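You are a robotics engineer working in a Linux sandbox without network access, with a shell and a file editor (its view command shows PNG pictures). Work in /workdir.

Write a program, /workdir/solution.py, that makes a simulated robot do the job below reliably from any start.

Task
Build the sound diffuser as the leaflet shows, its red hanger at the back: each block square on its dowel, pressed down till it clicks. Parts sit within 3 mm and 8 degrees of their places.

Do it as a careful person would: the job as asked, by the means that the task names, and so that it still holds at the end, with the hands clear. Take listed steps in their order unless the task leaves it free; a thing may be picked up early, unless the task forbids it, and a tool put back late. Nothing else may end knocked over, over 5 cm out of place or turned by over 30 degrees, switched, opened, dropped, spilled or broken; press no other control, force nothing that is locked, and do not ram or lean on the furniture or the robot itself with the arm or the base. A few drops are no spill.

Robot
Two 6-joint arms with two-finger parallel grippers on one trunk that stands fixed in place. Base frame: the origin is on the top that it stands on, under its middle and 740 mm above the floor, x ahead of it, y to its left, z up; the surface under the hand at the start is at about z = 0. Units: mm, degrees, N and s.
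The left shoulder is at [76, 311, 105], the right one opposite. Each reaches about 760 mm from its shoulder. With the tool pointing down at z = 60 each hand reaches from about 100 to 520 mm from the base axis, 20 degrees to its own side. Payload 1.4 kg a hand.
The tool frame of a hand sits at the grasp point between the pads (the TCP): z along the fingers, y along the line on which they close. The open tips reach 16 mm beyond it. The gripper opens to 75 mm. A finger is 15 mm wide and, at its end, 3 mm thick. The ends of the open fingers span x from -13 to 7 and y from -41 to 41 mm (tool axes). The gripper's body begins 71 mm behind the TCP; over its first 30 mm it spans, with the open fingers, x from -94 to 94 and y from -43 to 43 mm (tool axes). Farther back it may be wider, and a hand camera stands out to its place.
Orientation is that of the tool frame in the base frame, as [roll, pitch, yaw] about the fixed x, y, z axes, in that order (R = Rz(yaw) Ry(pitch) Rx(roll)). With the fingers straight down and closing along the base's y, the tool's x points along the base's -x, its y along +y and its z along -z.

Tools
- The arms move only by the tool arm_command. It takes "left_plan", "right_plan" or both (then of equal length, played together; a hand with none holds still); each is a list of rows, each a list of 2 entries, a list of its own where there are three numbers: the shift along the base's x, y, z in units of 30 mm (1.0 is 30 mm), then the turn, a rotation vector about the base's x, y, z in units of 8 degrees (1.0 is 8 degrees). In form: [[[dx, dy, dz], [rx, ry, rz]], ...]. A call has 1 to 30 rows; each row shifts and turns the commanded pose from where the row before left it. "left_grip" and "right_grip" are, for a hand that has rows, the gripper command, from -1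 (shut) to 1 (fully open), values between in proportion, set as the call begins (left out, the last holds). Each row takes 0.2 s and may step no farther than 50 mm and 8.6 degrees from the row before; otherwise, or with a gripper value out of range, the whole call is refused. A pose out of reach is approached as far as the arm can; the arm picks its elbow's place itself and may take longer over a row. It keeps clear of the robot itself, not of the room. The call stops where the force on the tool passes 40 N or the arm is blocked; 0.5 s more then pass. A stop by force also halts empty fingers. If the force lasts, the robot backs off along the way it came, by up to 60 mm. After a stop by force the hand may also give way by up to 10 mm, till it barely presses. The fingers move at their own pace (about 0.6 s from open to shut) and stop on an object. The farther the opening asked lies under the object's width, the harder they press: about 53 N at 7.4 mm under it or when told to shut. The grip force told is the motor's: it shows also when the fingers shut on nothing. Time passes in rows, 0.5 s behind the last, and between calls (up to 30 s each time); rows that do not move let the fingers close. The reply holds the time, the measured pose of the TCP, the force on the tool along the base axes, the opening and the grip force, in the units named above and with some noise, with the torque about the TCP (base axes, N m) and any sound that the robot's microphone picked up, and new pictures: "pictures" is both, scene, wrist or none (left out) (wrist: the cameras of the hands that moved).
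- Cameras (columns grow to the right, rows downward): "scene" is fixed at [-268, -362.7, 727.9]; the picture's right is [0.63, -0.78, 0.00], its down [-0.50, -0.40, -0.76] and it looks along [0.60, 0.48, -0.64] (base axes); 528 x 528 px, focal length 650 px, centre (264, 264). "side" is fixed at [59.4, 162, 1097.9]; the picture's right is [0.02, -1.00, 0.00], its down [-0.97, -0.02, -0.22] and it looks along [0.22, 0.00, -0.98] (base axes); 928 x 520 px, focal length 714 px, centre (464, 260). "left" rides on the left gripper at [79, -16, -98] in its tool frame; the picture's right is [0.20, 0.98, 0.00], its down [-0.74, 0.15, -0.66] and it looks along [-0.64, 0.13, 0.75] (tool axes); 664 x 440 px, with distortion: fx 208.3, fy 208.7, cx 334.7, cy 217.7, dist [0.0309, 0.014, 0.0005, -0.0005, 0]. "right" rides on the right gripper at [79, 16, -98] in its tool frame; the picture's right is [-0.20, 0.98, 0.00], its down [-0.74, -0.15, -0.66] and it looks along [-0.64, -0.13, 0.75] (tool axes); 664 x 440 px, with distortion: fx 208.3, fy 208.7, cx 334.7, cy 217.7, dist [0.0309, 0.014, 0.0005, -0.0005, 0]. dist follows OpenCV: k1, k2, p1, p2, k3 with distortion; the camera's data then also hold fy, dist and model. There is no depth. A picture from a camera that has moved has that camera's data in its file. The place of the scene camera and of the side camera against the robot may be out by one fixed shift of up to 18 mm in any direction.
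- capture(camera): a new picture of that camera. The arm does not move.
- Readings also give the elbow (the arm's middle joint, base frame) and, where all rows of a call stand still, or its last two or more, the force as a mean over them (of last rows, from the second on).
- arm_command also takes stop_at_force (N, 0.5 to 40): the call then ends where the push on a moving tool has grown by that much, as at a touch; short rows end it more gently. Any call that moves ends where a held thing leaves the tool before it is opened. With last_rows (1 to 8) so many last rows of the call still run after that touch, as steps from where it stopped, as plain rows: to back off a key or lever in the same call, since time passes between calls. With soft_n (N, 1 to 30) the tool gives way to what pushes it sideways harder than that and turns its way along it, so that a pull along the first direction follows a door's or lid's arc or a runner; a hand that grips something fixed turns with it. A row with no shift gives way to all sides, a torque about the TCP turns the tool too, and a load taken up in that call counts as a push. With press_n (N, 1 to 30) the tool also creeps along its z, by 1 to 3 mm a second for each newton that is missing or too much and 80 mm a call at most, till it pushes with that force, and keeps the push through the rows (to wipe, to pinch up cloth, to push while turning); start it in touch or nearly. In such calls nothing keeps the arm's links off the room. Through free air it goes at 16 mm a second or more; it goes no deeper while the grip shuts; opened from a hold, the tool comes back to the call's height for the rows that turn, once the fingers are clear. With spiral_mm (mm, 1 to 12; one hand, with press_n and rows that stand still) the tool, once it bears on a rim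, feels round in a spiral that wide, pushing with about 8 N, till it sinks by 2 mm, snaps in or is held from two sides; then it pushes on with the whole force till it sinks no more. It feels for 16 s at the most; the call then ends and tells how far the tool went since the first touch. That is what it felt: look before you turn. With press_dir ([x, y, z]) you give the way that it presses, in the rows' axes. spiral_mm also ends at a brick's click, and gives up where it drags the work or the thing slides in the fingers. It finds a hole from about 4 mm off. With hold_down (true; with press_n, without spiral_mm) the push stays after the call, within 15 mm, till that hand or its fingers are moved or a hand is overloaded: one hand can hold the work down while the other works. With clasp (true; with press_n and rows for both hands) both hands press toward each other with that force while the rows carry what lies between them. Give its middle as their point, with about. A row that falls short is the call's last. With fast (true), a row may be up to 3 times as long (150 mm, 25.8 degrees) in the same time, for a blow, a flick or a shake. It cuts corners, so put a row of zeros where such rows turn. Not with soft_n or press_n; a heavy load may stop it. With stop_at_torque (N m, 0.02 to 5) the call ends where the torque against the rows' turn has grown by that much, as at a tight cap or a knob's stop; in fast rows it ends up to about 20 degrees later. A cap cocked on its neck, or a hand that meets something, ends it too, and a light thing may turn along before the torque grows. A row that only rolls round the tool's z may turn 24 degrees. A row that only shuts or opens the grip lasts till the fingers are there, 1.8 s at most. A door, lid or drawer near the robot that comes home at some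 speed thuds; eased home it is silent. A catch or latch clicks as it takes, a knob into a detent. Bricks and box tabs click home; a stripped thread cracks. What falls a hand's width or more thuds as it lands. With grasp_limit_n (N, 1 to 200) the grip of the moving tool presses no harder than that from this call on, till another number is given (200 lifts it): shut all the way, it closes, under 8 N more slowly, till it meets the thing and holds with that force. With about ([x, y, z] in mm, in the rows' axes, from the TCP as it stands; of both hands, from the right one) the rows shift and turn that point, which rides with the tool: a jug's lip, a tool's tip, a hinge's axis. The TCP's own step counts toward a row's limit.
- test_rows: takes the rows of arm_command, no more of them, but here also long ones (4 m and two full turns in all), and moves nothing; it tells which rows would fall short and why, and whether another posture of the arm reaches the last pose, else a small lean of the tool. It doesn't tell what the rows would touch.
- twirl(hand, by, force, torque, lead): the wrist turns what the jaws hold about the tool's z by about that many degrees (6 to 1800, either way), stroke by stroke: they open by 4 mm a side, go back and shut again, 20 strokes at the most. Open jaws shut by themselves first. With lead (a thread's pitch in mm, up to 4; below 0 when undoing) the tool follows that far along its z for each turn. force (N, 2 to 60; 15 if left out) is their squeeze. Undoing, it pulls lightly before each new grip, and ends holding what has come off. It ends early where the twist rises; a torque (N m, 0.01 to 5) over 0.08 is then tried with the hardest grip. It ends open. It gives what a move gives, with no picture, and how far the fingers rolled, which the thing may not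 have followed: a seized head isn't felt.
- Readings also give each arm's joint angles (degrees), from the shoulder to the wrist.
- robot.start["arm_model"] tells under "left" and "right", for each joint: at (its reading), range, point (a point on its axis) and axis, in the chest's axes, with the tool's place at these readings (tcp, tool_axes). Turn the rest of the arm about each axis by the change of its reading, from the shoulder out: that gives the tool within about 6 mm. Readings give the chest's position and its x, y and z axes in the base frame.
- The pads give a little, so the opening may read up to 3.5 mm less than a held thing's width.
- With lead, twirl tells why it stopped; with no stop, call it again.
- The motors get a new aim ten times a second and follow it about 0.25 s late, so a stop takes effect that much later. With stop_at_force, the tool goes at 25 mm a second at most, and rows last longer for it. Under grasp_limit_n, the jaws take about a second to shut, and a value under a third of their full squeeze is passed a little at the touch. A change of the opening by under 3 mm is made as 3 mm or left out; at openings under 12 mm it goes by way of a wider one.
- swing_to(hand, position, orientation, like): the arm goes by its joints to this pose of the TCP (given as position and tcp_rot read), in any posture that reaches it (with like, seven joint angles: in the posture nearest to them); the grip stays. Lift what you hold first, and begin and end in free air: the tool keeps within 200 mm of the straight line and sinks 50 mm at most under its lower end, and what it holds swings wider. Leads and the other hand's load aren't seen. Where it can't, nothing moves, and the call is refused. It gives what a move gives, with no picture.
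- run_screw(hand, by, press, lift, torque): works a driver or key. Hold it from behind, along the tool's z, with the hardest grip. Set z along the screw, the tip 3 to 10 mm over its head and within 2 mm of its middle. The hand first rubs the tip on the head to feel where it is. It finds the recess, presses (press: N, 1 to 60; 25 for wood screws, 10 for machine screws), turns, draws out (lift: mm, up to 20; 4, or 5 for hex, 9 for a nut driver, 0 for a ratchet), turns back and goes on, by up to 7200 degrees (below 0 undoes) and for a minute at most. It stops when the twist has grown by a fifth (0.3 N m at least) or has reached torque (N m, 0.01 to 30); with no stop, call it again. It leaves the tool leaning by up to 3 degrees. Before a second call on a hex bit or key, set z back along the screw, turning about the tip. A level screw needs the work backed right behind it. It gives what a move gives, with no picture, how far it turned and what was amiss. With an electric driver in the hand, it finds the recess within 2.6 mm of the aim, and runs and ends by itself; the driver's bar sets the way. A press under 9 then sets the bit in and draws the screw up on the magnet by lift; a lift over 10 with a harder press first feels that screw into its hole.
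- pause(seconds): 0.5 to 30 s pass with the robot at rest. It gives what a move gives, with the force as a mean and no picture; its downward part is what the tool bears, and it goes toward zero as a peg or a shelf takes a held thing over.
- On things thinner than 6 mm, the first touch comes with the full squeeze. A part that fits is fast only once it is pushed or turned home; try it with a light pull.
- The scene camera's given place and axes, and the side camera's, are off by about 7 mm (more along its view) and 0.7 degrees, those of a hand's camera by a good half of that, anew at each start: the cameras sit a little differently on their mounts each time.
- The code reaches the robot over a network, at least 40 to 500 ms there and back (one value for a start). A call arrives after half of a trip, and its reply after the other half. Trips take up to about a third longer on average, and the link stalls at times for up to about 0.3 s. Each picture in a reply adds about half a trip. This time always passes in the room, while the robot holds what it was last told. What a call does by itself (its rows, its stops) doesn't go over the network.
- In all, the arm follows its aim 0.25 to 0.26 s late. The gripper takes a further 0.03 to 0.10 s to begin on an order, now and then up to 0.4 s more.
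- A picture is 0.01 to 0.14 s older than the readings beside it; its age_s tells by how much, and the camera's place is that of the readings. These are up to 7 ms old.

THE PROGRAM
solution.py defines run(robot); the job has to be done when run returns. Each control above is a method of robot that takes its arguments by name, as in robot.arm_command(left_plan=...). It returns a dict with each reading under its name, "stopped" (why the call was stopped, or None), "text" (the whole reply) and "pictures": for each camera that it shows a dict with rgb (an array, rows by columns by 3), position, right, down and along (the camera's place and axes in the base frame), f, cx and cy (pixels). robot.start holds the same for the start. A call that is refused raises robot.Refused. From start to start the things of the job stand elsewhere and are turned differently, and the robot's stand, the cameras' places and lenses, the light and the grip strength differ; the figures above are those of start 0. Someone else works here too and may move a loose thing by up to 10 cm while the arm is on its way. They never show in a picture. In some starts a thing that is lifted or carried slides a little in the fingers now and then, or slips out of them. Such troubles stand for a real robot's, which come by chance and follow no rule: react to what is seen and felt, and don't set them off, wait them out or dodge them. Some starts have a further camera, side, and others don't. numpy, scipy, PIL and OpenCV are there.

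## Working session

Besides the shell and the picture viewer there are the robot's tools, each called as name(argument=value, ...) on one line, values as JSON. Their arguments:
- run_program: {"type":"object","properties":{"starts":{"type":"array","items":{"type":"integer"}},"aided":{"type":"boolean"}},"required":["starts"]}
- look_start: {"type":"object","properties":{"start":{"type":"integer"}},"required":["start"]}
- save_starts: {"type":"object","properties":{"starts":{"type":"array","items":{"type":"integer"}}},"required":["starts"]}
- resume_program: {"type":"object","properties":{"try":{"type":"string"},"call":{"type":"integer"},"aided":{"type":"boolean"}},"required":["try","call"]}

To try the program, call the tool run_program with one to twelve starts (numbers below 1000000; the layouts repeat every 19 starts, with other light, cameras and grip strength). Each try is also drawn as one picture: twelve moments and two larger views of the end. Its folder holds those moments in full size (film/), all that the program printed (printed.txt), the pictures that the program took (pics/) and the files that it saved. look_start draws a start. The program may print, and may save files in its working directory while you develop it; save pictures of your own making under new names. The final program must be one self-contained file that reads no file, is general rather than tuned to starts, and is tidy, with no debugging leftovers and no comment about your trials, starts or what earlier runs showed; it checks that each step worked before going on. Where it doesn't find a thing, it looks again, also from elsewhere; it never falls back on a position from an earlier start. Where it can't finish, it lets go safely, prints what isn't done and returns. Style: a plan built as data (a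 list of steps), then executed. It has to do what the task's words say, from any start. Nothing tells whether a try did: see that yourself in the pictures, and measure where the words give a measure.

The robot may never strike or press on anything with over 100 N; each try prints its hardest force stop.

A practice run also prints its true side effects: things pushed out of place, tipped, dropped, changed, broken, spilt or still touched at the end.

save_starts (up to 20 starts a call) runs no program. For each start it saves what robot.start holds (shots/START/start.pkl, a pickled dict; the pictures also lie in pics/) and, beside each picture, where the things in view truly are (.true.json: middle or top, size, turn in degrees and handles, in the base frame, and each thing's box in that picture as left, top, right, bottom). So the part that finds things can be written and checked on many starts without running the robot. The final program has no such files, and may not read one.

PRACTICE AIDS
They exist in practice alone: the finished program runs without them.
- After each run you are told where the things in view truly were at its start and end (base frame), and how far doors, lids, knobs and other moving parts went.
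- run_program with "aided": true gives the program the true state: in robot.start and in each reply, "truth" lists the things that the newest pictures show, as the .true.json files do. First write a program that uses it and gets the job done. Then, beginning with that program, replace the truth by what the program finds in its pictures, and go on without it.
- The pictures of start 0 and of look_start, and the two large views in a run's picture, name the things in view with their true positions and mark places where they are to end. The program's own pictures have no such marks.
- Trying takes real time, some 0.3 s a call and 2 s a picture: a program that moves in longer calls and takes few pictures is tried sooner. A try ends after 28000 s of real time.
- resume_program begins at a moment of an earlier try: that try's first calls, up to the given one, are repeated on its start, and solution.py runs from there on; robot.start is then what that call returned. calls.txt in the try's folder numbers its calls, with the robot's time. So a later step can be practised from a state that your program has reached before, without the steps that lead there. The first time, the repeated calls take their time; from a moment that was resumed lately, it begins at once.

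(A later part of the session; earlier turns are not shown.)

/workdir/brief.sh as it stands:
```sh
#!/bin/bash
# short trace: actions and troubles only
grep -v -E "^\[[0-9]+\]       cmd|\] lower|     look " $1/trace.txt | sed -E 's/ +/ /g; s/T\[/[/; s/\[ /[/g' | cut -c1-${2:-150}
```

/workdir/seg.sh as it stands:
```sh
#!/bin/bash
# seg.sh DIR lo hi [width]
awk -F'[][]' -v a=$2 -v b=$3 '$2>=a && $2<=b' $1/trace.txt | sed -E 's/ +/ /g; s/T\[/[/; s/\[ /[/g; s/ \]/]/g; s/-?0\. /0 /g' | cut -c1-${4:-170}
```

run_program(starts=[1,2,3,4,9,10,11,12], aided=true)

```text
start 1: the program ran to its end; ended at 1722 s after 927 calls; force stops 0; side effects: none; picture: runs/023_start1/film.png
truly, at the start (base frame, mm): diffuser panel middle [266.0, 280.0, 14.0], turned -179.0 degrees; brown diffuser block middle [389.0, 589.0, 51.0], turned -88.0 degrees; brown diffuser block middle [389.0, 19.0, 51.0], turned -84.0 degrees; brown diffuser block middle [389.0, 515.0, 51.0], turned -86.0 degrees; brown diffuser block middle [389.0, -55.0, 51.0], turned -94.0 degrees; brown diffuser block middle [389.0, 441.0, 51.0], turned -93.0 degrees; blue diffuser block middle [389.0, -129.0, 41.0], turned -85.0 degrees; blue diffuser block middle [344.0, 678.0, 20.0], turned 21.0 degrees; blue diffuser block middle [315.0, 19.0, 41.0], turned -86.0 degrees; blue diffuser block middle [315.0, 515.0, 41.0], turned -86.0 degrees; orange diffuser block middle [321.0, -98.0, 26.0], turned 14.0 degrees; orange diffuser block middle [315.0, 441.0, 31.0], turned -93.0 degrees; orange diffuser block middle [281.0, -217.0, 20.0], turned 63.0 degrees; orange diffuser block middle [266.0, 590.0, 26.0], turned -155.0 degrees; cream diffuser block middle [241.0, 19.0, 21.0],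 turned -91.0 degrees; cream diffuser block middle [243.0, 500.0, 21.0], turned -173.0 degrees
truly, at the end (base frame, mm): diffuser panel middle [345.0, 210.0, 14.0], turned -90.0 degrees; brown diffuser block middle [373.0, 232.0, 59.0], turned -90.0 degrees; brown diffuser block middle [332.0, 105.0, 59.0], turned -179.0 degrees; brown diffuser block middle [331.0, 273.0, 59.0], turned -180.0 degrees; brown diffuser block middle [290.0, 147.0, 59.0], turned 0.0 degrees; brown diffuser block middle [432.0, 292.0, 20.0], turned 88.0 degrees; blue diffuser block middle [332.0, 189.0, 49.0], turned 0.0 degrees; blue diffuser block middle [373.0, 316.0, 49.0], turned -180.0 degrees; blue diffuser block middle [289.0, 231.0, 49.0], turned -179.0 degrees; blue diffuser block middle [374.0, 148.0, 49.0], turned -180.0 degrees; orange diffuser block middle [290.0, 189.0, 39.0], turned 0.0 degrees; orange diffuser block middle [331.0, 315.0, 39.0], turned -90.0 degrees; orange diffuser block middle [290.0, 105.0, 39.0], turned -90.0 degrees; orange diffuser block middle [374.0, 190.0, 39.0], turned -180.0 degrees; cream diffuser block middle [331.0, 231.0, 29.0], turned -89.0 degrees; cream diffuser block middle [332.0, 147.0, 29.0], turned -179.0 degrees
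Trying again: a block has slipped out of the left hand.
Trying again: a block has slipped out of the right hand.
Trying again: a block has slipped out of the left hand.
Trying again: no brown block can be picked up.
Not done: setting the brown blocks; looking the work over
calls 927 cpu 201 seated 17 home 17 heading -90.0

start 2: the program ran to its end; ended at 1421 s after 769 calls; force stops 0; side effects: none; picture: runs/023_start2/film.png
truly, at the start (base frame, mm): diffuser panel middle [296.0, 206.0, 14.0], turned -179.0 degrees; brown diffuser block middle [414.0, 624.0, 20.0], turned 171.0 degrees; brown diffuser block middle [439.0, -31.0, 51.0], turned -85.0 degrees; brown diffuser block middle [439.0, 465.0, 51.0], turned -86.0 degrees; brown diffuser block middle [439.0, -105.0, 51.0], turned -94.0 degrees; brown diffuser block middle [439.0, 391.0, 51.0], turned -93.0 degrees; blue diffuser block middle [439.0, -179.0, 41.0], turned -85.0 degrees; blue diffuser block middle [365.0, 539.0, 41.0], turned -97.0 degrees; blue diffuser block middle [365.0, -31.0, 41.0], turned -86.0 degrees; blue diffuser block middle [365.0, 465.0, 41.0], turned -86.0 degrees; orange diffuser block middle [365.0, -105.0, 31.0], turned -90.0 degrees; orange diffuser block middle [365.0, 391.0, 31.0], turned -93.0 degrees; orange diffuser block middle [420.0, -268.0, 20.0], turned 66.0 degrees; orange diffuser block middle [291.0, 539.0, 31.0], turned -93.0 degrees; cream diffuser block middle [291.0, -31.0, 21.0], turned -91.0 degrees; cream diffuser block middle [288.0, 478.0, 21.0], turned 96.0 degrees
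truly, at the end (base frame, mm): diffuser panel middle [335.0, 166.0, 14.0], turned -90.0 degrees; brown diffuser block middle [363.0, 187.0, 59.0], turned 180.0 degrees; brown diffuser block middle [321.0, 61.0, 59.0], turned 0.0 degrees; brown diffuser block middle [279.0, 271.0, 59.0], turned -90.0 degrees; brown diffuser block middle [279.0, 103.0, 59.0], turned -90.0 degrees; brown diffuser block middle [321.0, 229.0, 59.0], turned -180.0 degrees; blue diffuser block middle [279.0, 187.0, 49.0], turned 180.0 degrees; blue diffuser block middle [363.0, 271.0, 49.0], turned 180.0 degrees; blue diffuser block middle [363.0, 103.0, 49.0], turned -180.0 degrees; blue diffuser block middle [321.0, 145.0, 49.0], turned -90.0 degrees; orange diffuser block middle [279.0, 145.0, 39.0], turned 0.0 degrees; orange diffuser block middle [321.0, 271.0, 39.0], turned -90.0 degrees; orange diffuser block middle [279.0, 61.0, 39.0], turned -90.0 degrees; orange diffuser block middle [363.0, 145.0, 39.0], turned -90.0 degrees; cream diffuser block middle [279.0, 229.0, 29.0], turned -90.0 degrees; cream diffuser block middle [363.0, 229.0, 29.0], turned 0.0 degrees
Trying again: a block has slipped out of the right hand.
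Trying again: a block has slipped out of the left hand.
The diffuser is built.
calls 769 cpu 83 seated 18 home 18 heading -90.2

start 3: the program ran to its end; ended at 1461 s after 670 calls; force stops 0; side effects: none; picture: runs/023_start3/film.png
truly, at the start (base frame, mm): diffuser panel middle [277.0, 211.0, 14.0], turned 164.0 degrees; brown diffuser block middle [430.0, 548.0, 51.0], turned -71.0 degrees; brown diffuser block middle [423.0, -3.0, 51.0], turned -87.0 degrees; brown diffuser block middle [439.0, 465.0, 51.0], turned -86.0 degrees; brown diffuser block middle [419.0, -77.0, 51.0], turned -97.0 degrees; brown diffuser block middle [439.0, 391.0, 51.0], turned -93.0 degrees; blue diffuser block middle [459.0, -269.0, 20.0], turned -9.0 degrees; blue diffuser block middle [342.0, 531.0, 26.0], turned 10.0 degrees; blue diffuser block middle [349.0, 0.0, 41.0], turned -88.0 degrees; blue diffuser block middle [365.0, 465.0, 41.0], turned -86.0 degrees; orange diffuser block middle [345.0, -73.0, 31.0], turned -93.0 degrees; orange diffuser block middle [365.0, 391.0, 31.0], turned -93.0 degrees; orange diffuser block middle [369.0, -242.0, 20.0], turned -101.0 degrees; orange diffuser block middle [326.0, 628.0, 20.0], turned -36.0 degrees; cream diffuser block middle [275.0, 4.0, 21.0], turned -94.0 degrees; cream diffuser block middle [304.0, 460.0, 21.0], turned -180.0 degrees
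truly, at the end (base frame, mm): diffuser panel middle [346.0, 194.0, 14.0], turned -89.0 degrees; brown diffuser block middle [430.0, 548.0, 51.0], turned -70.0 degrees; brown diffuser block middle [423.0, -3.0, 51.0], turned -87.0 degrees; brown diffuser block middle [439.0, 465.0, 51.0], turned -86.0 degrees; brown diffuser block middle [419.0, -77.0, 51.0], turned -97.0 degrees; brown diffuser block middle [439.0, 391.0, 51.0], turned -93.0 degrees; blue diffuser block middle [332.0, 173.0, 49.0], turned 1.0 degrees; blue diffuser block middle [313.0, 127.0, 78.0], turned -97.0 degrees; blue diffuser block middle [290.0, 215.0, 49.0], turned -179.0 degrees; blue diffuser block middle [375.0, 132.0, 49.0], turned -179.0 degrees; orange diffuser block middle [291.0, 89.0, 39.0], turned 0.0 degrees; orange diffuser block middle [290.0, 173.0, 39.0], turned -90.0 degrees; orange diffuser block middle [374.0, 174.0, 39.0], turned 1.0 degrees; orange diffuser block middle [331.0, 299.0, 39.0], turned 91.0 degrees; cream diffuser block middle [333.0, 131.0, 29.0], turned -90.0 degrees; cream diffuser block middle [290.0, 257.0, 29.0], turned -179.0 degrees
Trying again: a block has slipped out of the right hand.
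Trying again: a block has slipped out of the left hand.
Trying again: no blue block can be picked up.
Not done: setting the blue blocks; setting the brown blocks; looking the work over
calls 670 cpu 202 seated 12 home 12 heading -90.7

start 4: the program ran to its end; ended at 1114 s after 488 calls; force stops 1, the hardest at 40 N; side effects: df block7 is still touched; picture: runs/023_start4/film.png
truly, at the start (base frame, mm): diffuser panel middle [270.0, 113.0, 14.0], turned -172.0 degrees; brown diffuser block middle [464.0, 523.0, 22.0], turned -180.0 degrees; brown diffuser block middle [454.0, -124.0, 51.0], turned -87.0 degrees; brown diffuser block middle [439.0, 365.0, 51.0], turned -86.0 degrees; brown diffuser block middle [451.0, -198.0, 51.0], turned -96.0 degrees; brown diffuser block middle [439.0, 291.0, 51.0], turned -93.0 degrees; blue diffuser block middle [444.0, -259.0, 26.0], turned -105.0 degrees; blue diffuser block middle [320.0, 529.0, 20.0], turned -175.0 degrees; blue diffuser block middle [380.0, -122.0, 41.0], turned -88.0 degrees; blue diffuser block middle [365.0, 365.0, 41.0], turned -86.0 degrees; orange diffuser block middle [377.0, -195.0, 31.0], turned -93.0 degrees; orange diffuser block middle [365.0, 291.0, 31.0], turned -93.0 degrees; orange diffuser block middle [354.0, -356.0, 20.0], turned -130.0 degrees; orange diffuser block middle [291.0, 439.0, 31.0], turned -93.0 degrees; cream diffuser block middle [306.0, -119.0, 21.0], turned -93.0 degrees; cream diffuser block middle [291.0, 365.0, 21.0], turned -90.0 degrees
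truly, at the end (base frame, mm): diffuser panel middle [383.0, 93.0, 14.0], turned -90.0 degrees; brown diffuser block middle [464.0, 523.0, 22.0], turned -180.0 degrees; brown diffuser block middle [454.0, -124.0, 51.0], turned -87.0 degrees; brown diffuser block middle [439.0, 365.0, 51.0], turned -86.0 degrees; brown diffuser block middle [451.0, -198.0, 51.0], turned -96.0 degrees; brown diffuser block middle [439.0, 291.0, 51.0], turned -93.0 degrees; blue diffuser block middle [411.0, 30.0, 49.0], turned 0.0 degrees; blue diffuser block middle [320.0, 529.0, 20.0], turned -175.0 degrees; blue diffuser block middle [74.0, -72.0, 95.0], turned -116.0 degrees; blue diffuser block middle [365.0, 365.0, 41.0], turned -86.0 degrees; orange diffuser block middle [326.0, -12.0, 39.0], turned 0.0 degrees; orange diffuser block middle [327.0, 72.0, 39.0], turned -90.0 degrees; orange diffuser block middle [411.0, 72.0, 39.0], turned 0.0 degrees; orange diffuser block middle [369.0, 198.0, 39.0], turned -90.0 degrees; cream diffuser block middle [411.0, 156.0, 29.0], turned -90.0 degrees; cream diffuser block middle [327.0, 156.0, 29.0], turned -90.0 degrees
Trying again: the fingers didn't close on the blue block.
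Trying again: a block has slipped out of the right hand.
Trying again: there is no clear way.
Not done: setting the blue blocks; setting the brown blocks; looking the work over
Trying again: there is no clear way.
calls 488 cpu 300 seated 10 home 10 heading -90.3

start 9: the program ran to its end; ended at 2669 s after 1308 calls; force stops 0; side effects: df block2 was dropped, not set down; df block6 was dropped, not set down; picture: runs/023_start9/film.png
truly, at the start (base frame, mm): diffuser panel middle [311.0, 82.0, 14.0], turned -76.0 degrees; brown diffuser block middle [436.0, 511.0, 20.0], turned -176.0 degrees; brown diffuser block middle [439.0, -131.0, 51.0], turned -84.0 degrees; brown diffuser block middle [439.0, 365.0, 51.0], turned -86.0 degrees; brown diffuser block middle [439.0, -205.0, 51.0], turned -94.0 degrees; brown diffuser block middle [439.0, 291.0, 51.0], turned -93.0 degrees; blue diffuser block middle [439.0, -279.0, 41.0], turned -85.0 degrees; blue diffuser block middle [351.0, 426.0, 26.0], turned -22.0 degrees; blue diffuser block middle [365.0, -131.0, 41.0], turned -86.0 degrees; blue diffuser block middle [365.0, 365.0, 41.0], turned -86.0 degrees; orange diffuser block middle [365.0, -205.0, 31.0], turned -90.0 degrees; orange diffuser block middle [365.0, 291.0, 31.0], turned -93.0 degrees; orange diffuser block middle [443.0, -368.0, 20.0], turned 62.0 degrees; orange diffuser block middle [334.0, 530.0, 20.0], turned -114.0 degrees; cream diffuser block middle [291.0, -131.0, 21.0], turned -91.0 degrees; cream diffuser block middle [291.0, 365.0, 21.0], turned -90.0 degrees
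truly, at the end (base frame, mm): diffuser panel middle [360.0, 62.0, 14.0], turned -88.0 degrees; brown diffuser block middle [301.0, 165.0, 59.0], turned -178.0 degrees; brown diffuser block middle [305.0, -3.0, 59.0], turned -88.0 degrees; brown diffuser block middle [344.0, 124.0, 59.0], turned -89.0 degrees; brown diffuser block middle [348.0, -44.0, 59.0], turned -177.0 degrees; brown diffuser block middle [387.0, 83.0, 59.0], turned -89.0 degrees; blue diffuser block middle [389.0, -1.0, 49.0], turned 91.0 degrees; blue diffuser block middle [303.0, 81.0, 49.0], turned 2.0 degrees; blue diffuser block middle [346.0, 40.0, 49.0], turned -88.0 degrees; blue diffuser block middle [385.0, 167.0, 49.0], turned -89.0 degrees; orange diffuser block middle [388.0, 41.0, 39.0], turned 2.0 degrees; orange diffuser block middle [343.0, 166.0, 39.0], turned -88.0 degrees; orange diffuser block middle [304.0, 39.0, 39.0], turned 2.0 degrees; orange diffuser block middle [306.0, -45.0, 39.0], turned 1.0 degrees; cream diffuser block middle [345.0, 82.0, 29.0], turned 2.0 degrees; cream diffuser block middle [302.0, 123.0, 29.0], turned -88.0 degrees
Trying again: a block has slipped out of the left hand.
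Trying again: a block has slipped out of the left hand.
Trying again: a block has slipped out of the right hand.
Trying again: a block has slipped out of the left hand.
Trying again: a block has slipped out of the right hand.
Trying again: a block has slipped out of the left hand.
Trying again: a block has slipped out of the left hand.
The diffuser is built.
calls 1308 cpu 223 seated 18 home 18 heading -89.1

start 10: the program ran to its end; ended at 2018 s after 999 calls; force stops 0; side effects: none; picture: runs/023_start10/film.png
truly, at the start (base frame, mm): diffuser panel middle [278.0, 71.0, 14.0], turned -1.0 degrees; brown diffuser block middle [384.0, 529.0, 20.0], turned -80.0 degrees; brown diffuser block middle [435.0, -81.0, 51.0], turned -81.0 degrees; brown diffuser block middle [439.0, 389.0, 26.0], turned -100.0 degrees; brown diffuser block middle [439.0, -155.0, 51.0], turned -91.0 degrees; brown diffuser block middle [439.0, 291.0, 51.0], turned -93.0 degrees; blue diffuser block middle [443.0, -229.0, 41.0], turned -82.0 degrees; blue diffuser block middle [308.0, 522.0, 20.0], turned -70.0 degrees; blue diffuser block middle [361.0, -85.0, 41.0], turned -82.0 degrees; blue diffuser block middle [350.0, 356.0, 26.0], turned -87.0 degrees; orange diffuser block middle [365.0, -159.0, 31.0], turned -87.0 degrees; orange diffuser block middle [365.0, 291.0, 31.0], turned -93.0 degrees; orange diffuser block middle [361.0, -354.0, 20.0], turned 21.0 degrees; orange diffuser block middle [291.0, 439.0, 31.0], turned -93.0 degrees; cream diffuser block middle [287.0, -89.0, 21.0], turned -88.0 degrees; cream diffuser block middle [291.0, 365.0, 21.0], turned -90.0 degrees
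truly, at the end (base frame, mm): diffuser panel middle [239.0, 113.0, 14.0], turned -64.0 degrees; brown diffuser block middle [217.0, 32.0, 59.0], turned -63.0 degrees; brown diffuser block middle [525.0, -137.0, 20.0], turned 114.0 degrees; brown diffuser block middle [142.0, 182.0, 59.0], turned -153.0 degrees; brown diffuser block middle [198.0, 163.0, 59.0], turned -64.0 degrees; brown diffuser block middle [254.0, 144.0, 59.0], turned -153.0 degrees; blue diffuser block middle [235.0, 88.0, 49.0], turned -153.0 degrees; blue diffuser block middle [292.0, 69.0, 49.0], turned 116.0 degrees; blue diffuser block middle [179.0, 107.0, 49.0], turned 27.0 degrees; blue diffuser block middle [217.0, 220.0, 49.0], turned 116.0 degrees; orange diffuser block middle [235.0, -6.0, 39.0], turned -63.0 degrees; orange diffuser block middle [273.0, 107.0, 39.0], turned 116.0 degrees; orange diffuser block middle [198.0, 69.0, 39.0], turned 27.0 degrees; orange diffuser block middle [179.0, 201.0, 39.0], turned -154.0 degrees; cream diffuser block middle [217.0, 126.0, 29.0], turned -63.0 degrees; cream diffuser block middle [254.0, 51.0, 29.0], turned -63.0 degrees
Trying again: the right arm was stopped: stopped in row 28 (right hand): the held thing left the tool; the commanded pose is now the measured one.
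Trying again: something isn't where it was.
Trying again: a block has slipped out of the left hand.
Trying again: a block has slipped out of the right hand.
Trying again: the brown block doesn't rest as it seemed to.
Trying again: the fingers didn't close on the brown block.
Trying again: a block has slipped out of the left hand.
Trying again: no brown block can be picked up.
Not done: setting the brown blocks; looking the work over
calls 999 cpu 263 seated 17 home 17 heading -63.5

start 11: the program ran to its end; ended at 2472 s after 1111 calls; force stops 0; side effects: none; picture: runs/023_start11/film.png
truly, at the start (base frame, mm): diffuser panel middle [323.0, 260.0, 14.0], turned 11.0 degrees; brown diffuser block middle [425.0, 676.0, 20.0], turned 165.0 degrees; brown diffuser block middle [453.0, 28.0, 51.0], turned -88.0 degrees; brown diffuser block middle [439.0, 515.0, 51.0], turned -86.0 degrees; brown diffuser block middle [448.0, -46.0, 51.0], turned -97.0 degrees; brown diffuser block middle [439.0, 441.0, 51.0], turned -93.0 degrees; blue diffuser block middle [443.0, -120.0, 41.0], turned -88.0 degrees; blue diffuser block middle [374.0, 602.0, 26.0], turned -170.0 degrees; blue diffuser block middle [379.0, 33.0, 41.0], turned -89.0 degrees; blue diffuser block middle [365.0, 515.0, 41.0], turned -86.0 degrees; orange diffuser block middle [357.0, -96.0, 26.0], turned -179.0 degrees; orange diffuser block middle [365.0, 441.0, 31.0], turned -93.0 degrees; orange diffuser block middle [414.0, -219.0, 20.0], turned 143.0 degrees; orange diffuser block middle [250.0, 675.0, 20.0], turned -78.0 degrees; cream diffuser block middle [305.0, 37.0, 21.0], turned -94.0 degrees; cream diffuser block middle [301.0, 529.0, 21.0], turned -17.0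 degrees
truly, at the end (base frame, mm): diffuser panel middle [367.0, 228.0, 14.0], turned -89.0 degrees; brown diffuser block middle [309.0, 332.0, 59.0], turned 91.0 degrees; brown diffuser block middle [354.0, 123.0, 59.0], turned 1.0 degrees; brown diffuser block middle [352.0, 291.0, 59.0], turned -90.0 degrees; brown diffuser block middle [312.0, 164.0, 59.0], turned -89.0 degrees; brown diffuser block middle [395.0, 249.0, 59.0], turned -179.0 degrees; blue diffuser block middle [311.0, 248.0, 49.0], turned -179.0 degrees; blue diffuser block middle [393.0, 333.0, 49.0], turned 0.0 degrees; blue diffuser block middle [396.0, 165.0, 49.0], turned -179.0 degrees; blue diffuser block middle [353.0, 207.0, 49.0], turned -89.0 degrees; orange diffuser block middle [395.0, 207.0, 39.0], turned -179.0 degrees; orange diffuser block middle [311.0, 206.0, 39.0], turned -89.0 degrees; orange diffuser block middle [312.0, 122.0, 39.0], turned 1.0 degrees; orange diffuser block middle [351.0, 333.0, 39.0], turned -179.0 degrees; cream diffuser block middle [394.0, 291.0, 29.0], turned -89.0 degrees; cream diffuser block middle [354.0, 165.0, 29.0], turned 1.0 degrees
Trying again: a block has slipped out of the left hand.
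Trying again: a block has slipped out of the left hand.
Trying again: a block has slipped out of the left hand.
Trying again: a block has slipped out of the left hand.
Trying again: the fingers met something on their way down.
The diffuser is built.
calls 1111 cpu 208 seated 18 home 18 heading -90.0

start 12: the program ran to its end; ended at 3442 s after 1524 calls; force stops 0; side effects: df block8 was dropped, not set down; df block7 was dropped, not set down; df block1 was dropped, not set down; df block6 was dropped, not set down; df block4 was dropped, not set down; df block5 was dropped, not set down; picture: runs/023_start12/film.png
truly, at the start (base frame, mm): diffuser panel middle [331.0, 176.0, 14.0], turned 37.0 degrees; brown diffuser block middle [429.0, 615.0, 20.0], turned -3.0 degrees; brown diffuser block middle [439.0, -31.0, 51.0], turned -84.0 degrees; brown diffuser block middle [439.0, 465.0, 51.0], turned -86.0 degrees; brown diffuser block middle [442.0, -112.0, 26.0], turned -79.0 degrees; brown diffuser block middle [439.0, 391.0, 51.0], turned -93.0 degrees; blue diffuser block middle [431.0, -262.0, 20.0], turned 93.0 degrees; blue diffuser block middle [386.0, 534.0, 26.0], turned -22.0 degrees; blue diffuser block middle [365.0, -31.0, 41.0], turned -86.0 degrees; blue diffuser block middle [365.0, 465.0, 41.0], turned -86.0 degrees; orange diffuser block middle [365.0, -105.0, 31.0], turned -90.0 degrees; orange diffuser block middle [365.0, 391.0, 31.0], turned -93.0 degrees; orange diffuser block middle [365.0, -179.0, 31.0], turned -93.0 degrees; orange diffuser block middle [291.0, 539.0, 31.0], turned -93.0 degrees; cream diffuser block middle [291.0, -31.0, 21.0], turned -91.0 degrees; cream diffuser block middle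 [302.0, 454.0, 21.0], turned -69.0 degrees
truly, at the end (base frame, mm): diffuser panel middle [343.0, 155.0, 14.0], turned -90.0 degrees; brown diffuser block middle [430.0, 622.0, 20.0], turned -8.0 degrees; brown diffuser block middle [329.0, 50.0, 59.0], turned 90.0 degrees; brown diffuser block middle [371.0, 176.0, 59.0], turned -179.0 degrees; brown diffuser block middle [287.0, 92.0, 59.0], turned -90.0 degrees; brown diffuser block middle [165.0, 213.0, 20.0], turned -133.0 degrees; blue diffuser block middle [329.0, 134.0, 49.0], turned -179.0 degrees; blue diffuser block middle [371.0, 260.0, 49.0], turned 90.0 degrees; blue diffuser block middle [371.0, 92.0, 49.0], turned 91.0 degrees; blue diffuser block middle [287.0, 176.0, 49.0], turned -180.0 degrees; orange diffuser block middle [287.0, 134.0, 39.0], turned -89.0 degrees; orange diffuser block middle [329.0, 260.0, 39.0], turned -90.0 degrees; orange diffuser block middle [287.0, 50.0, 39.0], turned -180.0 degrees; orange diffuser block middle [371.0, 134.0, 39.0], turned 180.0 degrees; cream diffuser block middle [371.0, 218.0, 29.0], turned -90.0 degrees; cream diffuser block middle [329.0, 176.0, 29.0], turned -90.0 degrees
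Trying again: the fingers met something on their way down.
Trying again: a block has slipped out of the right hand.
Trying again: a block has slipped out of the left hand.
Trying again: a block has slipped out of the right hand.
Trying again: a block has slipped out of the left hand.
Trying again: a block has slipped out of the right hand.
Trying again: a block has slipped out of the left hand.
Trying again: a block has slipped out of the left hand.
Trying again: a block has slipped out of the left hand.
Trying again: a block has slipped out of the right hand.
Trying again: a block has slipped out of the left hand.
Trying again: a block has slipped out of the right hand.
Trying again: a block has slipped out of the left hand.
Trying again: a block has slipped out of the left hand.
Trying again: the fingers met something on their way down.
Trying again: the left arm was stopped: stopped in row 4 (left hand): the arm was blocked (forearm on something outside); the commanded pose is now the measured one.
Trying again: the fingers met something on their way down.
Trying again: there is no clear way.
Not done: setting the brown blocks; looking the work over
calls 1524 cpu 334 seated 16 home 16 heading -90.1
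```

```bash
cd /workdir; ./brief.sh runs/023_start10 150 | grep -v "SPIRAL\|RESYNC" | head -90
```

```text
[36] find <16>
[44] !! TROUBLE the right arm was stopped: stopped in row 28 (right hand): the held thing left the tool; the commanded pose is now the measured one
[45] recover
[47] pick cream#5|[291.4 -238.5 20.8]s6.0 right [291.5 -239.1 36.9]t10y97
[56] insert cream#5(hand)[1.8 0. 15.9]s6.0 (0 5)
[58] !! TROUBLE something isn't where it was
[58] recover
[60] regain
[60] search ([364.5 -61.5 0. ]) <9> 3
[67] find ( )
[67] insert cream#5(hand)[1.8 -0.2 15.7]s6.0 (1 4)
[69] !! TROUBLE something isn't where it was
[69] recover
[71] regain
[71] search ([357.6 -87. 0. ]) <9> 3
[78] find ( )
[78] insert cream#5(hand)[1.8 -0.1 15.6]s6.0 (0 5)
[94] pick cream#1|[288.1 -164.7 21.1]s6.0 right [288. -165.3 37.1]t10y94
[101] insert cream#1(hand)[1.9 0. 16.3]s6.0 (1 4)
[123] pick cream#10|[284.2 -90.2 21.3]s6.0 right [282.5 -90.4 37.2]t16y2
[131] insert cream#10(hand)[3.6 0. 16.3]s6.0 (1 2)
[147] pick cream#8|[289.1 291. 21.3]s6.0 left [289.2 291. 37.4]t5y7
[156] insert cream#8(hand)[0.7 0. 16. ]s6.0 (2 1)
[176] pick cream#13|[289.1 365.5 21.5]s6.0 left [288.3 365.4 37.6]t10y-0
[185] insert cream#13(hand)[2.6 0. 15.6]s6.0 (0 1)
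[205] pick orange#15_[357.5 -358.4 19.9]s4.0 right [353.6 -359.6 33.8]t0y21
[213] put_down orange#15(hand)[-2.6 0. 13.3]s4.0 [256. -380. 20.]t90y68
[221] pick orange#15_[255.3 -379.2 20. ]s6.0 right [250.7 -390.5 30.1]t-40y-112
[229] put_down orange#15(hand)[2. 0. 16.2]s6.0 [160. -128. 25.]t-180y-158
[238] pick orange#6|[362.9 -161.1 31.1]s6.0 right [361.2 -161.1 46. ]t15y3
[246] insert orange#6(hand)[1. 0. 13.6]s6.0 (2 5)
[266] pick orange#15|[159.3 -121.7 25. ]s6.0 right [157.8 -122.3 39.9]t15y22
[273] insert orange#15(hand)[1.7 0. 15.4]s6.0 (2 3)
[302] pick orange#17|[364. 290.2 31.3]s6.0 left [363.6 285.7 56.4]t31y88
[311] insert orange#17(hand)[7.6 0. 22.5]s6.0 (0 3)
[337] pick orange#3|[288.9 439.5 31.9]s6.0 left [288.7 437.8 46.8]t16y87
[346] insert orange#3(hand)[3.6 0. 16.7]s6.0 (1 0)
[364] pick blue#4|[442. -232.6 40.5]s6.0 right [442.1 -234.8 65.2]t19y97
[375] insert blue#4(hand)[7.2 0. 25.8]s6.0 (1 3)
[407] pick blue#9|[359.6 -87.6 41. ]s6.0 right [356. -87.8 71.5]t25y7
[416] insert blue#9(hand)[9.8 0. 29.3]s6.0 (2 2)
[455] pick blue#14_[348.8 355.4 26.1]s5.8 left [348.2 333.2 36.1]t-40y-91
[460] !! pick -> False
[460] pick blue#14_[300.5 302.3 26. ]s5.8 left [300.3 282.4 38. ]t35y89
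[470] put_down blue#14(hand)[-11.1 0. 20.5]s6.0 [136. 604. 35.]t-180y-135
[470] !! TEST DROP blue#14(hand)[-11.1 0. 20.5]s6.0
[473] !! TROUBLE a block has slipped out of the left hand
[473] recover
[475] regain
[475] search ([193.6 551.6 0. ]) <9> 3
[482] find ( )
[484] pick blue#14_[201. 426.1 20.8]s2.2 left [196.3 406.7 32.8]t35y77
[492] put_down blue#14(hand)[-9.6 0. 22.3]s4.3 [328. 328. 41.]t-180y180
[492] !! TEST DROP blue#14(hand)[-9.6 0. 22.3]s4.3
[495] !! TROUBLE a block has slipped out of the left hand
[495] recover
[496] regain
[496] search ([238.6 415.2 0. ]) <9> 3
[502] find ( )
[502] pick blue#0_[306.5 523.4 20.6]s2.2 left [313.5 504. 31.9]t40y111
[509] put_down blue#0(hand)[-6.2 0. 21.9]s2.6 [328. 400. 41.]t-180y-135
[511] SLID [0.1 0. 0.3 0. 5. -0. ]
[517] pick blue#0|[329.2 399.2 41. ]s2.6 left [328.1 398. 65.9]t15y46
[525] insert blue#0(hand)[6.1 0. 25.9]s2.3 (0 4)
[525] !! TEST DROP blue#0(hand)[6.1 0. 25.9]s2.3
[528] !! TROUBLE a block has slipped out of the left hand
[528] recover
[529] regain
[529] search ([333.8 149.4 0. ]) <9> 3
[536] find ( )
[540] pick blue#0_[357.7 125.8 19.3]s0.7 left [353.7 122. 32.7]t20y45
[548] put_down blue#0(hand)[-0.1 0. 16. ]s1.4 [448. 184. 20.]t90y68
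[556] pick blue#0_[447.5 183.9 20. ]s2.6 left [439.2 164. 30.9]t-35y-113
[565] put_down blue#0(hand)[11.5 0. 21.3]s2.6 [412. 76. 35.]t-180y-158
[572] pick blue#0|[411.7 75. 35. ]s2.6 right [407.2 73.1 58.8]t35y22
[581] insert blue#0(hand)[10.7 0. 23.6]s4.0 (0 4)
[596] !! lower -> False
[616] !! lower -> False
[644] pick blue#14_[135.8 641.9 22.7]s2.3 left [116.4 637.2 34.8]t35y11
[653] put_down blue#14(hand)[-8.7 0. 23.9]s4.7 [316. 412. 41.]t-180y-135
[661] pick blue#14|[314.6 411.6 41. ]s6.0 left [312.9 409.8 65.7]t20y45
[668] insert blue#14(hand)[6.9 0. 24.4]s6.0 (0 0)
[687] pick brown#2|[437.7 -158. 50.9]s6.0 right [437.4 -162.8 84.6]t35y89
[697] insert brown#2(hand)[16.5 0. 30.4]s6.0 (1 1)
[740] press_home brown#2
[753] pick brown#12|[433.6 -83.7 50.9]s6.0 right [427.8 -84.2 95.2]t40y9
[762] insert brown#12(hand)[23.8 0. 37.8]s6.0 (2 0)
[763] !! TROUBLE a block has slipped out of the right hand
[763] recover
[764] regain
```

View /workdir/runs/023_start10/film.png

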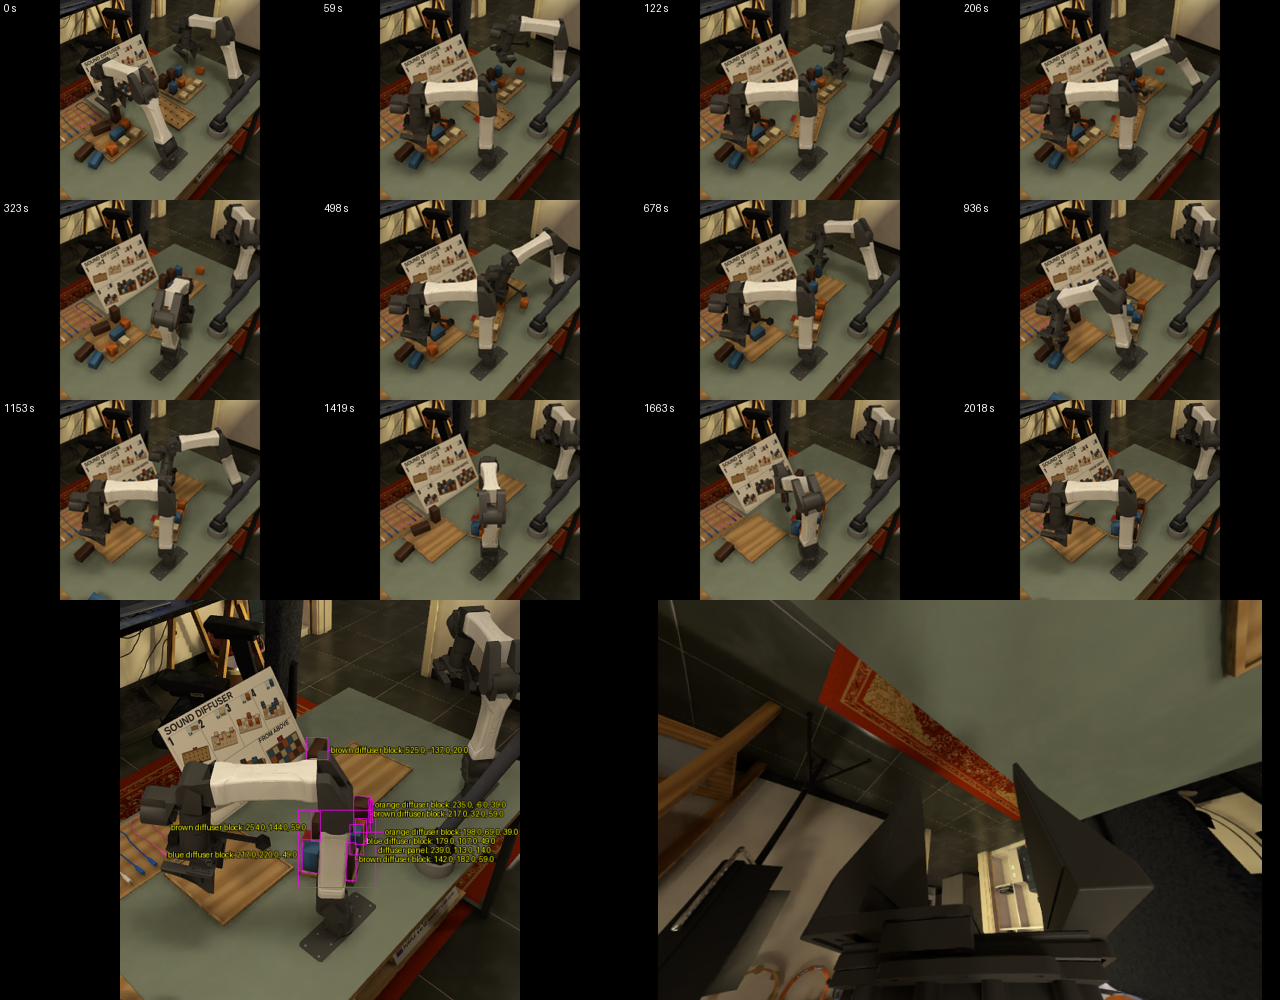

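```bash
cd /workdir && ./seg.sh runs/023_start10 36 47 200; grep -n "" runs/023_start10/calls.txt | sed -n 38,47p | cut -c1-150; ./seg.sh runs/023_start10 753 800 160 | grep -v "cmd thread" | head -40; echo ======; ./brief.sh runs/023_start4 150 | grep -v "SPIRAL\|RESYNC" | sed -n '/blue/,$p' | uniq -f1 | head -40
```

```text
[36] find <16>
[38] look right wood:98/0.78[-0.1 0.2 0 0 0 0.] 
[44] cmd turn_panel F [-1.3 -1.5 0.5] w 0.0 stopped in row 28 (right hand): the held thing left the tool; the commanded pose is now the measured one
[44] !! TROUBLE the right arm was stopped: stopped in row 28 (right hand): the held thing left the tool; the commanded pose is now the measured one
[45] recover
[47] pick cream#5|[291.4 -238.5 20.8]s6.0 right [291.5 -239.1 36.9]t10y97
38:38 96.5 s capture
39:39 99.0 s arm_command
40:40 100.6 s arm_command
41:41 102.0 s arm_command
42:42 103.5 s arm_command
43:43 105.3 s arm_command
44:44 111.4 s arm_command
45:45 113.2 s arm_command
46:46 114.4 s arm_command
47:47 116.4 s arm_command
[753] pick brown#12|[433.6 -83.7 50.9]s6.0 right [427.8 -84.2 95.2]t40y9
[756] look right wood:0/0.00[0 0 0 0 0 0.] brown:51/0.94[0.5 -0.1 0 0 0 -0.1] 
[762] insert brown#12(hand)[23.8 0 37.8]s6.0 (2 0)
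[763] cmd travel F [0.8 -0.8 0.] w 0.0 thud stopped in row 10 (right hand): the held thing left the tool; the commanded pose is now the measured one
[763] !! TROUBLE a block has slipped out of the right hand
[763] recover
[764] regain
[764] search ([401.6 -45.1 0.]) <9> 3
[766] look right wood:45/0.96[0.1 -0.1 0 0 0 0.1] 
[768] look right wood:75/0.83[-0.1 0 0 0 0 -0.] 
[771] look right wood:346/0.88[0.1 -0.2 0 0 0 0.] 
[771] find ( )
[774] look right wood:0/0.00[0 0 0 0 0 -0.] 
[774] pick brown#12_[501.4 -158. 24.2]s2.4 right [504.4 -188.3 36.9]t-28y-82
[776] look right wood:0/0.00[0 0 0 0 0 0.] brown:68/0.29[0 0 0 0 0 0.] GONE brown#12_[501.4 -158. 24.2]s2.4
[776] !! TROUBLE the brown block doesn't rest as it seemed to
[776] recover
[778] regain
[778] search ([501.4 -158. 0.]) <9> 3
[780] look right wood:0/0.00[0 0 0 0 0 0.] 
[782] look right wood:0/0.00[0 0 0 0 0 0.] 
[785] look right wood:173/0.74[0.1 -0.7 0 0 0 0.1] 
[785] find ( )
[787] look right wood:216/0.59[0.1 -0.2 0 0 0 -0.1] 
[789] look right wood:229/0.65[0.3 -0.1 0 0 0 -0.1] 
[789] pick brown#12_[503.6 -156.9 26.9]s3.0 right [502.6 -187. 37.7]t-21y-70
[792] look right wood:0/0.00[0.1 0 0 0 0 -0.] brown:61/1.00[0.2 -0.8 0.1 -0.1 0.1 -0.2] 
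[799] !! TROUBLE the fingers didn't close on the brown block
[799] recover
======
[324] pick blue#0_[437.1 -261.5 25.5]s6.0 right [425.8 -278.7 36.9]t40y58
[332] put_down blue#0(hand)[-9.4 0. 22.7]s6.0 [328. -236. 41.]t-180y-113
[341] pick blue#0|[329.2 -235.8 41. ]s6.0 right [326.1 -234.5 65.5]t25y-23
[350] insert blue#0(hand)[6.9 0. 23.7]s6.0 (0 4)
[384] pick blue#9|[372. -122.4 41.3]s6.0 left [367.7 -122.4 65.5]t30y2
[394] !! TROUBLE the fingers didn't close on the blue block
[394] recover
[396] regain
[396] search ([372.7 -123.7 0. ]) <9> 3
[402] find ( )
[402] pick blue#9|[373.1 -130.3 40.9]s5.2 right [368.1 -130.2 64.6]t35y4
[411] insert blue#9(hand)[10.7 0. 21.3]s6.0 (1 3)
[411] !! TEST DROP blue#9(hand)[10.7 0. 21.3]s6.0
[414] !! TROUBLE a block has slipped out of the right hand
[414] recover
[415] regain
[415] search ([383.5 72.9 0. ]) <9> 3
[421] find ( )
[427] pick blue#9_[366.1 -77.4 32.4]s3.2 right [356.9 -97.5 40.5]t49y61
[436] put_down blue#9(hand)[-8.2 0. 22.7]s6.0 [136. 112. 35.]t-180y-113
[436] !! TEST DROP blue#9(hand)[-8.2 0. 22.7]s6.0
[439] !! TROUBLE a block has slipped out of the right hand
[439] recover
[440] regain
[440] search ([291.1 0.8 0. ]) <9> 3
[446] find ( )
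[448] pick blue#9_[71.1 -59.8 19.4]s4.0 right [87.5 -87.5 30.4]t44y120
[456] put_down blue#9(hand)[-14. 0. 31.4]s6.0 [172. -8. 20.]t90y-68
[456] !! TROUBLE there is no clear way
[456] recover
[457] put_down blue#9(hand)[-14. 0. 31.4]s6.0 [208. -8. 20.]t90y-68
[457] !! TROUBLE there is no clear way
[457] recover
[458] put_down blue#9(hand)[-14. 0. 31.4]s6.0 [208. -8. 20.]t90y-90
[458] !! TROUBLE there is no clear way
[458] recover
[460] put_down blue#9(hand)[-14. 0. 31.4]s6.0 [208. -8. 20.]t90y-113
[460] !! TROUBLE there is no clear way
[460] recover
[461] put_down blue#9(hand)[-14. 0. 31.4]s6.0 [208. 76. 20.]t90y-113
```

```bash
cd /workdir && ./seg.sh runs/023_start4 384 396 220; ./seg.sh runs/023_start4 446 458 160; echo =====; ./seg.sh runs/023_start10 799 999 130 | grep "brown#12\|find" | head -12; echo ====;  ./brief.sh runs/023_start12 170 | grep -v "SPIRAL\|RESYNC\|recover\|regain" | tail -n 60 | uniq -f1 | head -40
```

```text
[384] pick blue#9|[372. -122.4 41.3]s6.0 left [367.7 -122.4 65.5]t30y2
[387] look left wood:180/0.74[-0.3 -1.5 0 0 0 0.2] blue:60/0.98[0.7 -1.3 0 0 0 0.1] 
[393] cmd grip F [1.2 -1.9 -0.4] w 43.0 stopped in row 1 (left hand): the force on the tool passed its limit at 40 N (the readings are from after the stop); the commanded pose is now the mea
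[394] !! TROUBLE the fingers didn't close on the blue block
[394] recover
[396] regain
[396] search ([372.7 -123.7 0.]) <9> 3
[446] look right wood:241/0.92[0.1 -0.6 0 0 0 -0.] 
[446] find ( )
[448] look right wood:94/0.44[-0.1 0 0 0 0 0.] GONE wood#-1|[361.6 93.2 -0.]s0.0
[448] pick blue#9_[71.1 -59.8 19.4]s4.0 right [87.5 -87.5 30.4]t44y120
[450] look right wood:91/0.59[-0.1 0 0 0 0 0.] blue:60/1.00[1. 0.2 0.5 0.2 0 -0.6] 
[456] put_down blue#9(hand)[-14. 0 31.4]s6.0 [172. -8. 20.]t90y-68
[456] !! TROUBLE there is no clear way
[456] recover
[457] put_down blue#9(hand)[-14. 0 31.4]s6.0 [208. -8. 20.]t90y-68
[457] !! TROUBLE there is no clear way
[457] recover
[458] put_down blue#9(hand)[-14. 0 31.4]s6.0 [208. -8. 20.]t90y-90
[458] !! TROUBLE there is no clear way
[458] recover
=====
[808] find ( )
[929] find ( )
====
[1274] put_down brown#11(hand)[21.1 0. 25.8]s6.0 [184. 148. 45.]t-180y180
[1276] !! TROUBLE a block has slipped out of the left hand
[1278] search ([184.6 151. 0. ]) <9> 3
[1285] find ( )
[1291] pick brown#11_[165.5 213.2 19.8]s0.0 left [143.5 233.9 31.3]t-30y-44
[1297] !! TROUBLE the fingers met something on their way down
[1299] search ([165.2 213.5 0. ]) <9> 3
[1304] find ( )
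[1308] pick brown#11_[165.8 214.4 19.2]s0.0 left [143.7 235. 30.7]t-30y-43
[1314] !! TROUBLE the fingers met something on their way down
[1316] search ([165.4 214.1 0. ]) <9> 3
[1321] find ( )
[1325] pick brown#11_[165.5 214.3 19.4]s0.0 left [143.5 234.9 31. ]t-30y-43
[1331] !! TROUBLE the fingers met something on their way down
[1333] search ([165.3 214.1 0. ]) <9> 3
[1338] find ( )
[1342] pick brown#11_[165.6 214.5 19.3]s0.0 left [143.6 235.3 30.7]t-30y-43
[1348] !! TROUBLE the fingers met something on their way down
[1350] search ([165.4 214.4 0. ]) <9> 3
[1355] find ( )
[1359] pick brown#11_[165.6 214.6 19.2]s0.0 left [143.6 235.3 30.7]t-30y-43
[1365] !! TROUBLE the fingers met something on their way down
[1367] search ([165.2 214.3 0. ]) <9> 3
[1372] find ( )
[1376] pick brown#11_[165.7 214.7 19.3]s0.0 left [143.7 235.4 30.8]t-30y-43
[1382] !! TROUBLE the fingers met something on their way down
[1384] search ([165.5 214.4 0. ]) <9> 3
[1389] find ( )
[1393] pick brown#11_[165.8 214.7 19.1]s0.0 left [143.8 235.4 30.6]t-30y-43
[1400] !! TROUBLE the fingers met something on their way down
[1402] search ([165.4 214.4 0. ]) <9> 3
[1407] find ( )
[1411] pick brown#11_[165.8 214.3 19.8]s0.0 left [143.7 234.9 31.5]t-30y-43
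[1418] !! TROUBLE the fingers met something on their way down
[1420] search ([165.6 214.3 0. ]) <9> 3
[1425] find ( )
[1429] pick brown#11_[166. 214.6 19.1]s0.0 left [144. 235.3 30.6]t-30y-43
[1435] !! TROUBLE the fingers met something on their way down
[1437] search ([165.6 214.4 0. ]) <9> 3
[1442] find ( )
```

```bash
cd /workdir && cat src/1_geometry.py
```

```text
"""Builds the sound diffuser: turns the panel's hanger to the back, then sets the blocks on their
dowels in the leaflet's order.

The hands' cameras do all the seeing. One filter fits the outlines of the panel and the blocks to
each picture and so learns both where the things are and how far each arm is from its readings.
Lengths are in mm, angles in degrees, poses are 4 x 4 matrices in the base frame.
"""
import itertools
from functools import lru_cache

import cv2
import numpy as np
from scipy.ndimage import gaussian_filter1d, maximum_filter1d
from scipy.spatial.transform import Rotation

# ---------------------------------------------------------------------------------- the product

HEIGHT = {"cream": 30.0, "orange": 50.0, "blue": 70.0, "brown": 90.0}
WIDTH = 40.0
LEAFLET = (  # seen from above, the hanger beyond the first row
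    ("blue", "cream", "brown", "orange", "blue", "cream"),
    ("orange", "brown", "cream", "blue", "cream", "brown"),
    ("brown", "cream", "blue", "orange", "brown", "orange"),
)
HEADING = -90.0  # of the panel's rows when its hanger is at the back
PITCH = 42.0
PANEL_HALF = np.array([133.0, 70.0])  # its own axes: x along the rows, y toward the hanger
UNDERSIDE, FLOOR, RIM_TOP, DOWEL_TOP = 4.4, 14.0, 20.0, 27.6
RIM_WIDTH, DOWEL_RADIUS = 5.85, 3.7
HANGER = np.array([[-21.6, 70.0, 4.0], [21.6, 97.6, 6.0]])
SLOTS = tuple(itertools.product(range(3), range(6)))


def slot_place(slot):
    return np.array([(slot[1] - 2.5) * PITCH, (1 - slot[0]) * PITCH, 0.0])


# ------------------------------------------------------------------------------------- geometry

X, Y, Z = np.eye(3)
CORNERS = np.array(list(itertools.product((-1.0, 1.0), repeat=3)))


def rigid(p=(0, 0, 0), R=np.eye(3)):
    p, R = np.asarray(p, float), np.asarray(R, float)
    T = np.zeros(np.broadcast_shapes(p.shape[:-1], R.shape[:-2]) + (4, 4))
    T[..., :3, :3], T[..., :3, 3], T[..., 3, 3] = R, p, 1
    return T


def spin(axis, angle):
    """Rotation about the x (0), y (1) or z (2) axis."""
    a = np.radians(np.asarray(angle, float))
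    i, j = (axis + 1) % 3, (axis + 2) % 3
    R = np.zeros(a.shape + (3, 3))
    R[..., axis, axis] = 1
    R[..., i, i] = R[..., j, j] = np.cos(a)
    R[..., j, i], R[..., i, j] = np.sin(a), -np.sin(a)
    return R


def turn(vector):
    return Rotation.from_rotvec(vector, degrees=True).as_matrix()


def rotvec(R):
    return Rotation.from_matrix(R).as_rotvec(degrees=True)


def flip(M):
    return np.swapaxes(M, -1, -2)


def inv(T):
    R = flip(T[..., :3, :3])
    return rigid(-(R @ T[..., :3, 3, None])[..., 0], R)


def apply(T, points):
    return points @ flip(T[..., :3, :3]) + (T[..., None, :3, 3] if T.ndim > 2 else T[:3, 3])


def about(twist, centre):
    """The motion that turns by twist[3:] about centre and shifts by twist[:3]."""
    R = turn(twist[..., 3:])
    return rigid(centre - R @ centre + twist[..., :3], R)


def norm(v):
    return np.linalg.norm(v, axis=-1)


def gap(A, B):
    """The shift and turn that lead from pose A to pose B."""
    return np.concatenate([B[..., :3, 3] - A[..., :3, 3], rotvec(B[..., :3, :3] @ flip(A[..., :3, :3]))], -1)


def heading(T):
    return np.degrees(np.arctan2(T[1, 0], T[0, 0]))


def wrap(angle, period=360):
    return (angle + period / 2) % period - period / 2


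def box_distance(points, pose, half):
    """Signed distance of points from a box."""
    d = np.abs((points - pose[:3, 3]) @ pose[:3, :3]) - half
    return norm(np.maximum(d, 0)) + np.minimum(d.max(-1), 0)


# ------------------------------------------------------------------------------------- the arms

HANDS = ("left", "right")
SIDE = {"left": 1, "right": -1}
BASE = {hand: rigid((60.0, 300.0 * SIDE[hand], 105.0)) for hand in HANDS}  # the arms' feet, as the readings have them
LINKS = np.array([[0, 0, 0], [20, 0, 0], [0, 0, 264], [245, 0, 60], [74, 0, 0], [0, 0, 0.0]])
AXES = (2, 1, 1, 1, 2, 0)
FLANGE = rigid((166.3, 0, -44), spin(1, 90))
LIMITS = np.array([[-96, 96], [-88, 118], [-68, 85], [-88, 88], [-88, 88], [-118, 118.0]])
MOUNT = {"left": rigid((78.7, -16.1, -98), turn((-34.3, -28.0, 74.7))),
         "right": rigid((78.7, 16.3, -98), turn((-29.5, -36.2, 96.8)))}
OPEN = 75.0
PAD = np.array([1.0, 0.0, 10.0])  # the middle of the grip, in the tool's frame


def tool_pose(p, yaw=0.0, tilt=0.0, roll=0.0):
    """Fingers down, closing across the direction yaw and pointing that way by tilt."""
    return rigid(p, spin(2, yaw) @ spin(1, 180 - np.asarray(tilt, float)) @ spin(0, roll))


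def frames(base, q):
    """The frames of the six joints and of the tool."""
    T, chain = base, []
    for i, axis in enumerate(AXES):
        T = T @ rigid(LINKS[i], spin(axis, q[..., i]))
        chain.append(T)
    return chain + [T @ FLANGE]


def fk(base, q):
    return frames(base, q)[-1]


def ik(base, T):
    """Joint angles for tool poses, elbow up; NaN out of reach."""
    F = inv(base) @ T @ inv(FLANGE)
    w = F[..., :3, 3]
    swing = np.arctan2(w[..., 1], w[..., 0])
    R = spin(2, -np.degrees(swing)) @ F[..., :3, :3]
    pitch = np.arctan2(-R[..., 2, 0], R[..., 0, 0])
    upper, fore, wrist = norm(LINKS[2:5])
    r = norm(w[..., :2]) - LINKS[1, 0] - wrist * np.cos(pitch)
    z = w[..., 2] + wrist * np.sin(pitch)
    d = np.hypot(r, z)
    with np.errstate(invalid="ignore"):
        shoulder = np.arctan2(r, z) - np.arccos((upper ** 2 + d ** 2 - fore ** 2) / (2 * upper * d))
        elbow = np.arccos((d ** 2 - upper ** 2 - fore ** 2) / (2 * upper * fore))
    elbow = elbow - np.arctan2(LINKS[3, 0], LINKS[3, 2])
    return np.degrees(np.stack([swing, shoulder, elbow, pitch - shoulder - elbow,
                                np.arcsin(np.clip(R[..., 1, 0], -1, 1)),
                                np.arctan2(-R[..., 1, 2], R[..., 1, 1])], -1))


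def slack(q):
    """How far the joints are from their ends."""
    return np.nan_to_num(np.minimum(q - LIMITS[:, 0], LIMITS[:, 1] - q).min(-1), nan=-99.0)


def joint_twists(base, q, centre):
    """Shift of centre and turn of the tool for one degree of each joint (6 x 6)."""
    chain = frames(base, q)
    axes = np.stack([T[..., :3, axis] for T, axis in zip(chain, AXES)], -2)
    points = np.stack([T[..., :3, 3] for T in chain[:6]], -2)
    return flip(np.concatenate([np.radians(np.cross(axes, centre[..., None, :] - points)), axes], -1))


def finger_points(width):
    """Points on both fingers (2 x n x 3): triangular plates that thicken toward the hand."""
    points = []
    for z, far, thick in ((16, -2, 3), (9, -9, 4.5), (2, -16, 6.5), (-6, -24, 10), (-16, -34, 15),
                          (-28, -48, 21), (-40, -67, 27), (-50, -92, 31), (-70, -92, 31)):
        for x in np.linspace(8, far, 2 + int((8 - far) / 14)):
            points += [(x, width / 2, z), (x, width / 2 + thick, z)]
    return np.array([points, points]) * np.array([[[1, 1, 1]], [[1, -1, 1]]])
```

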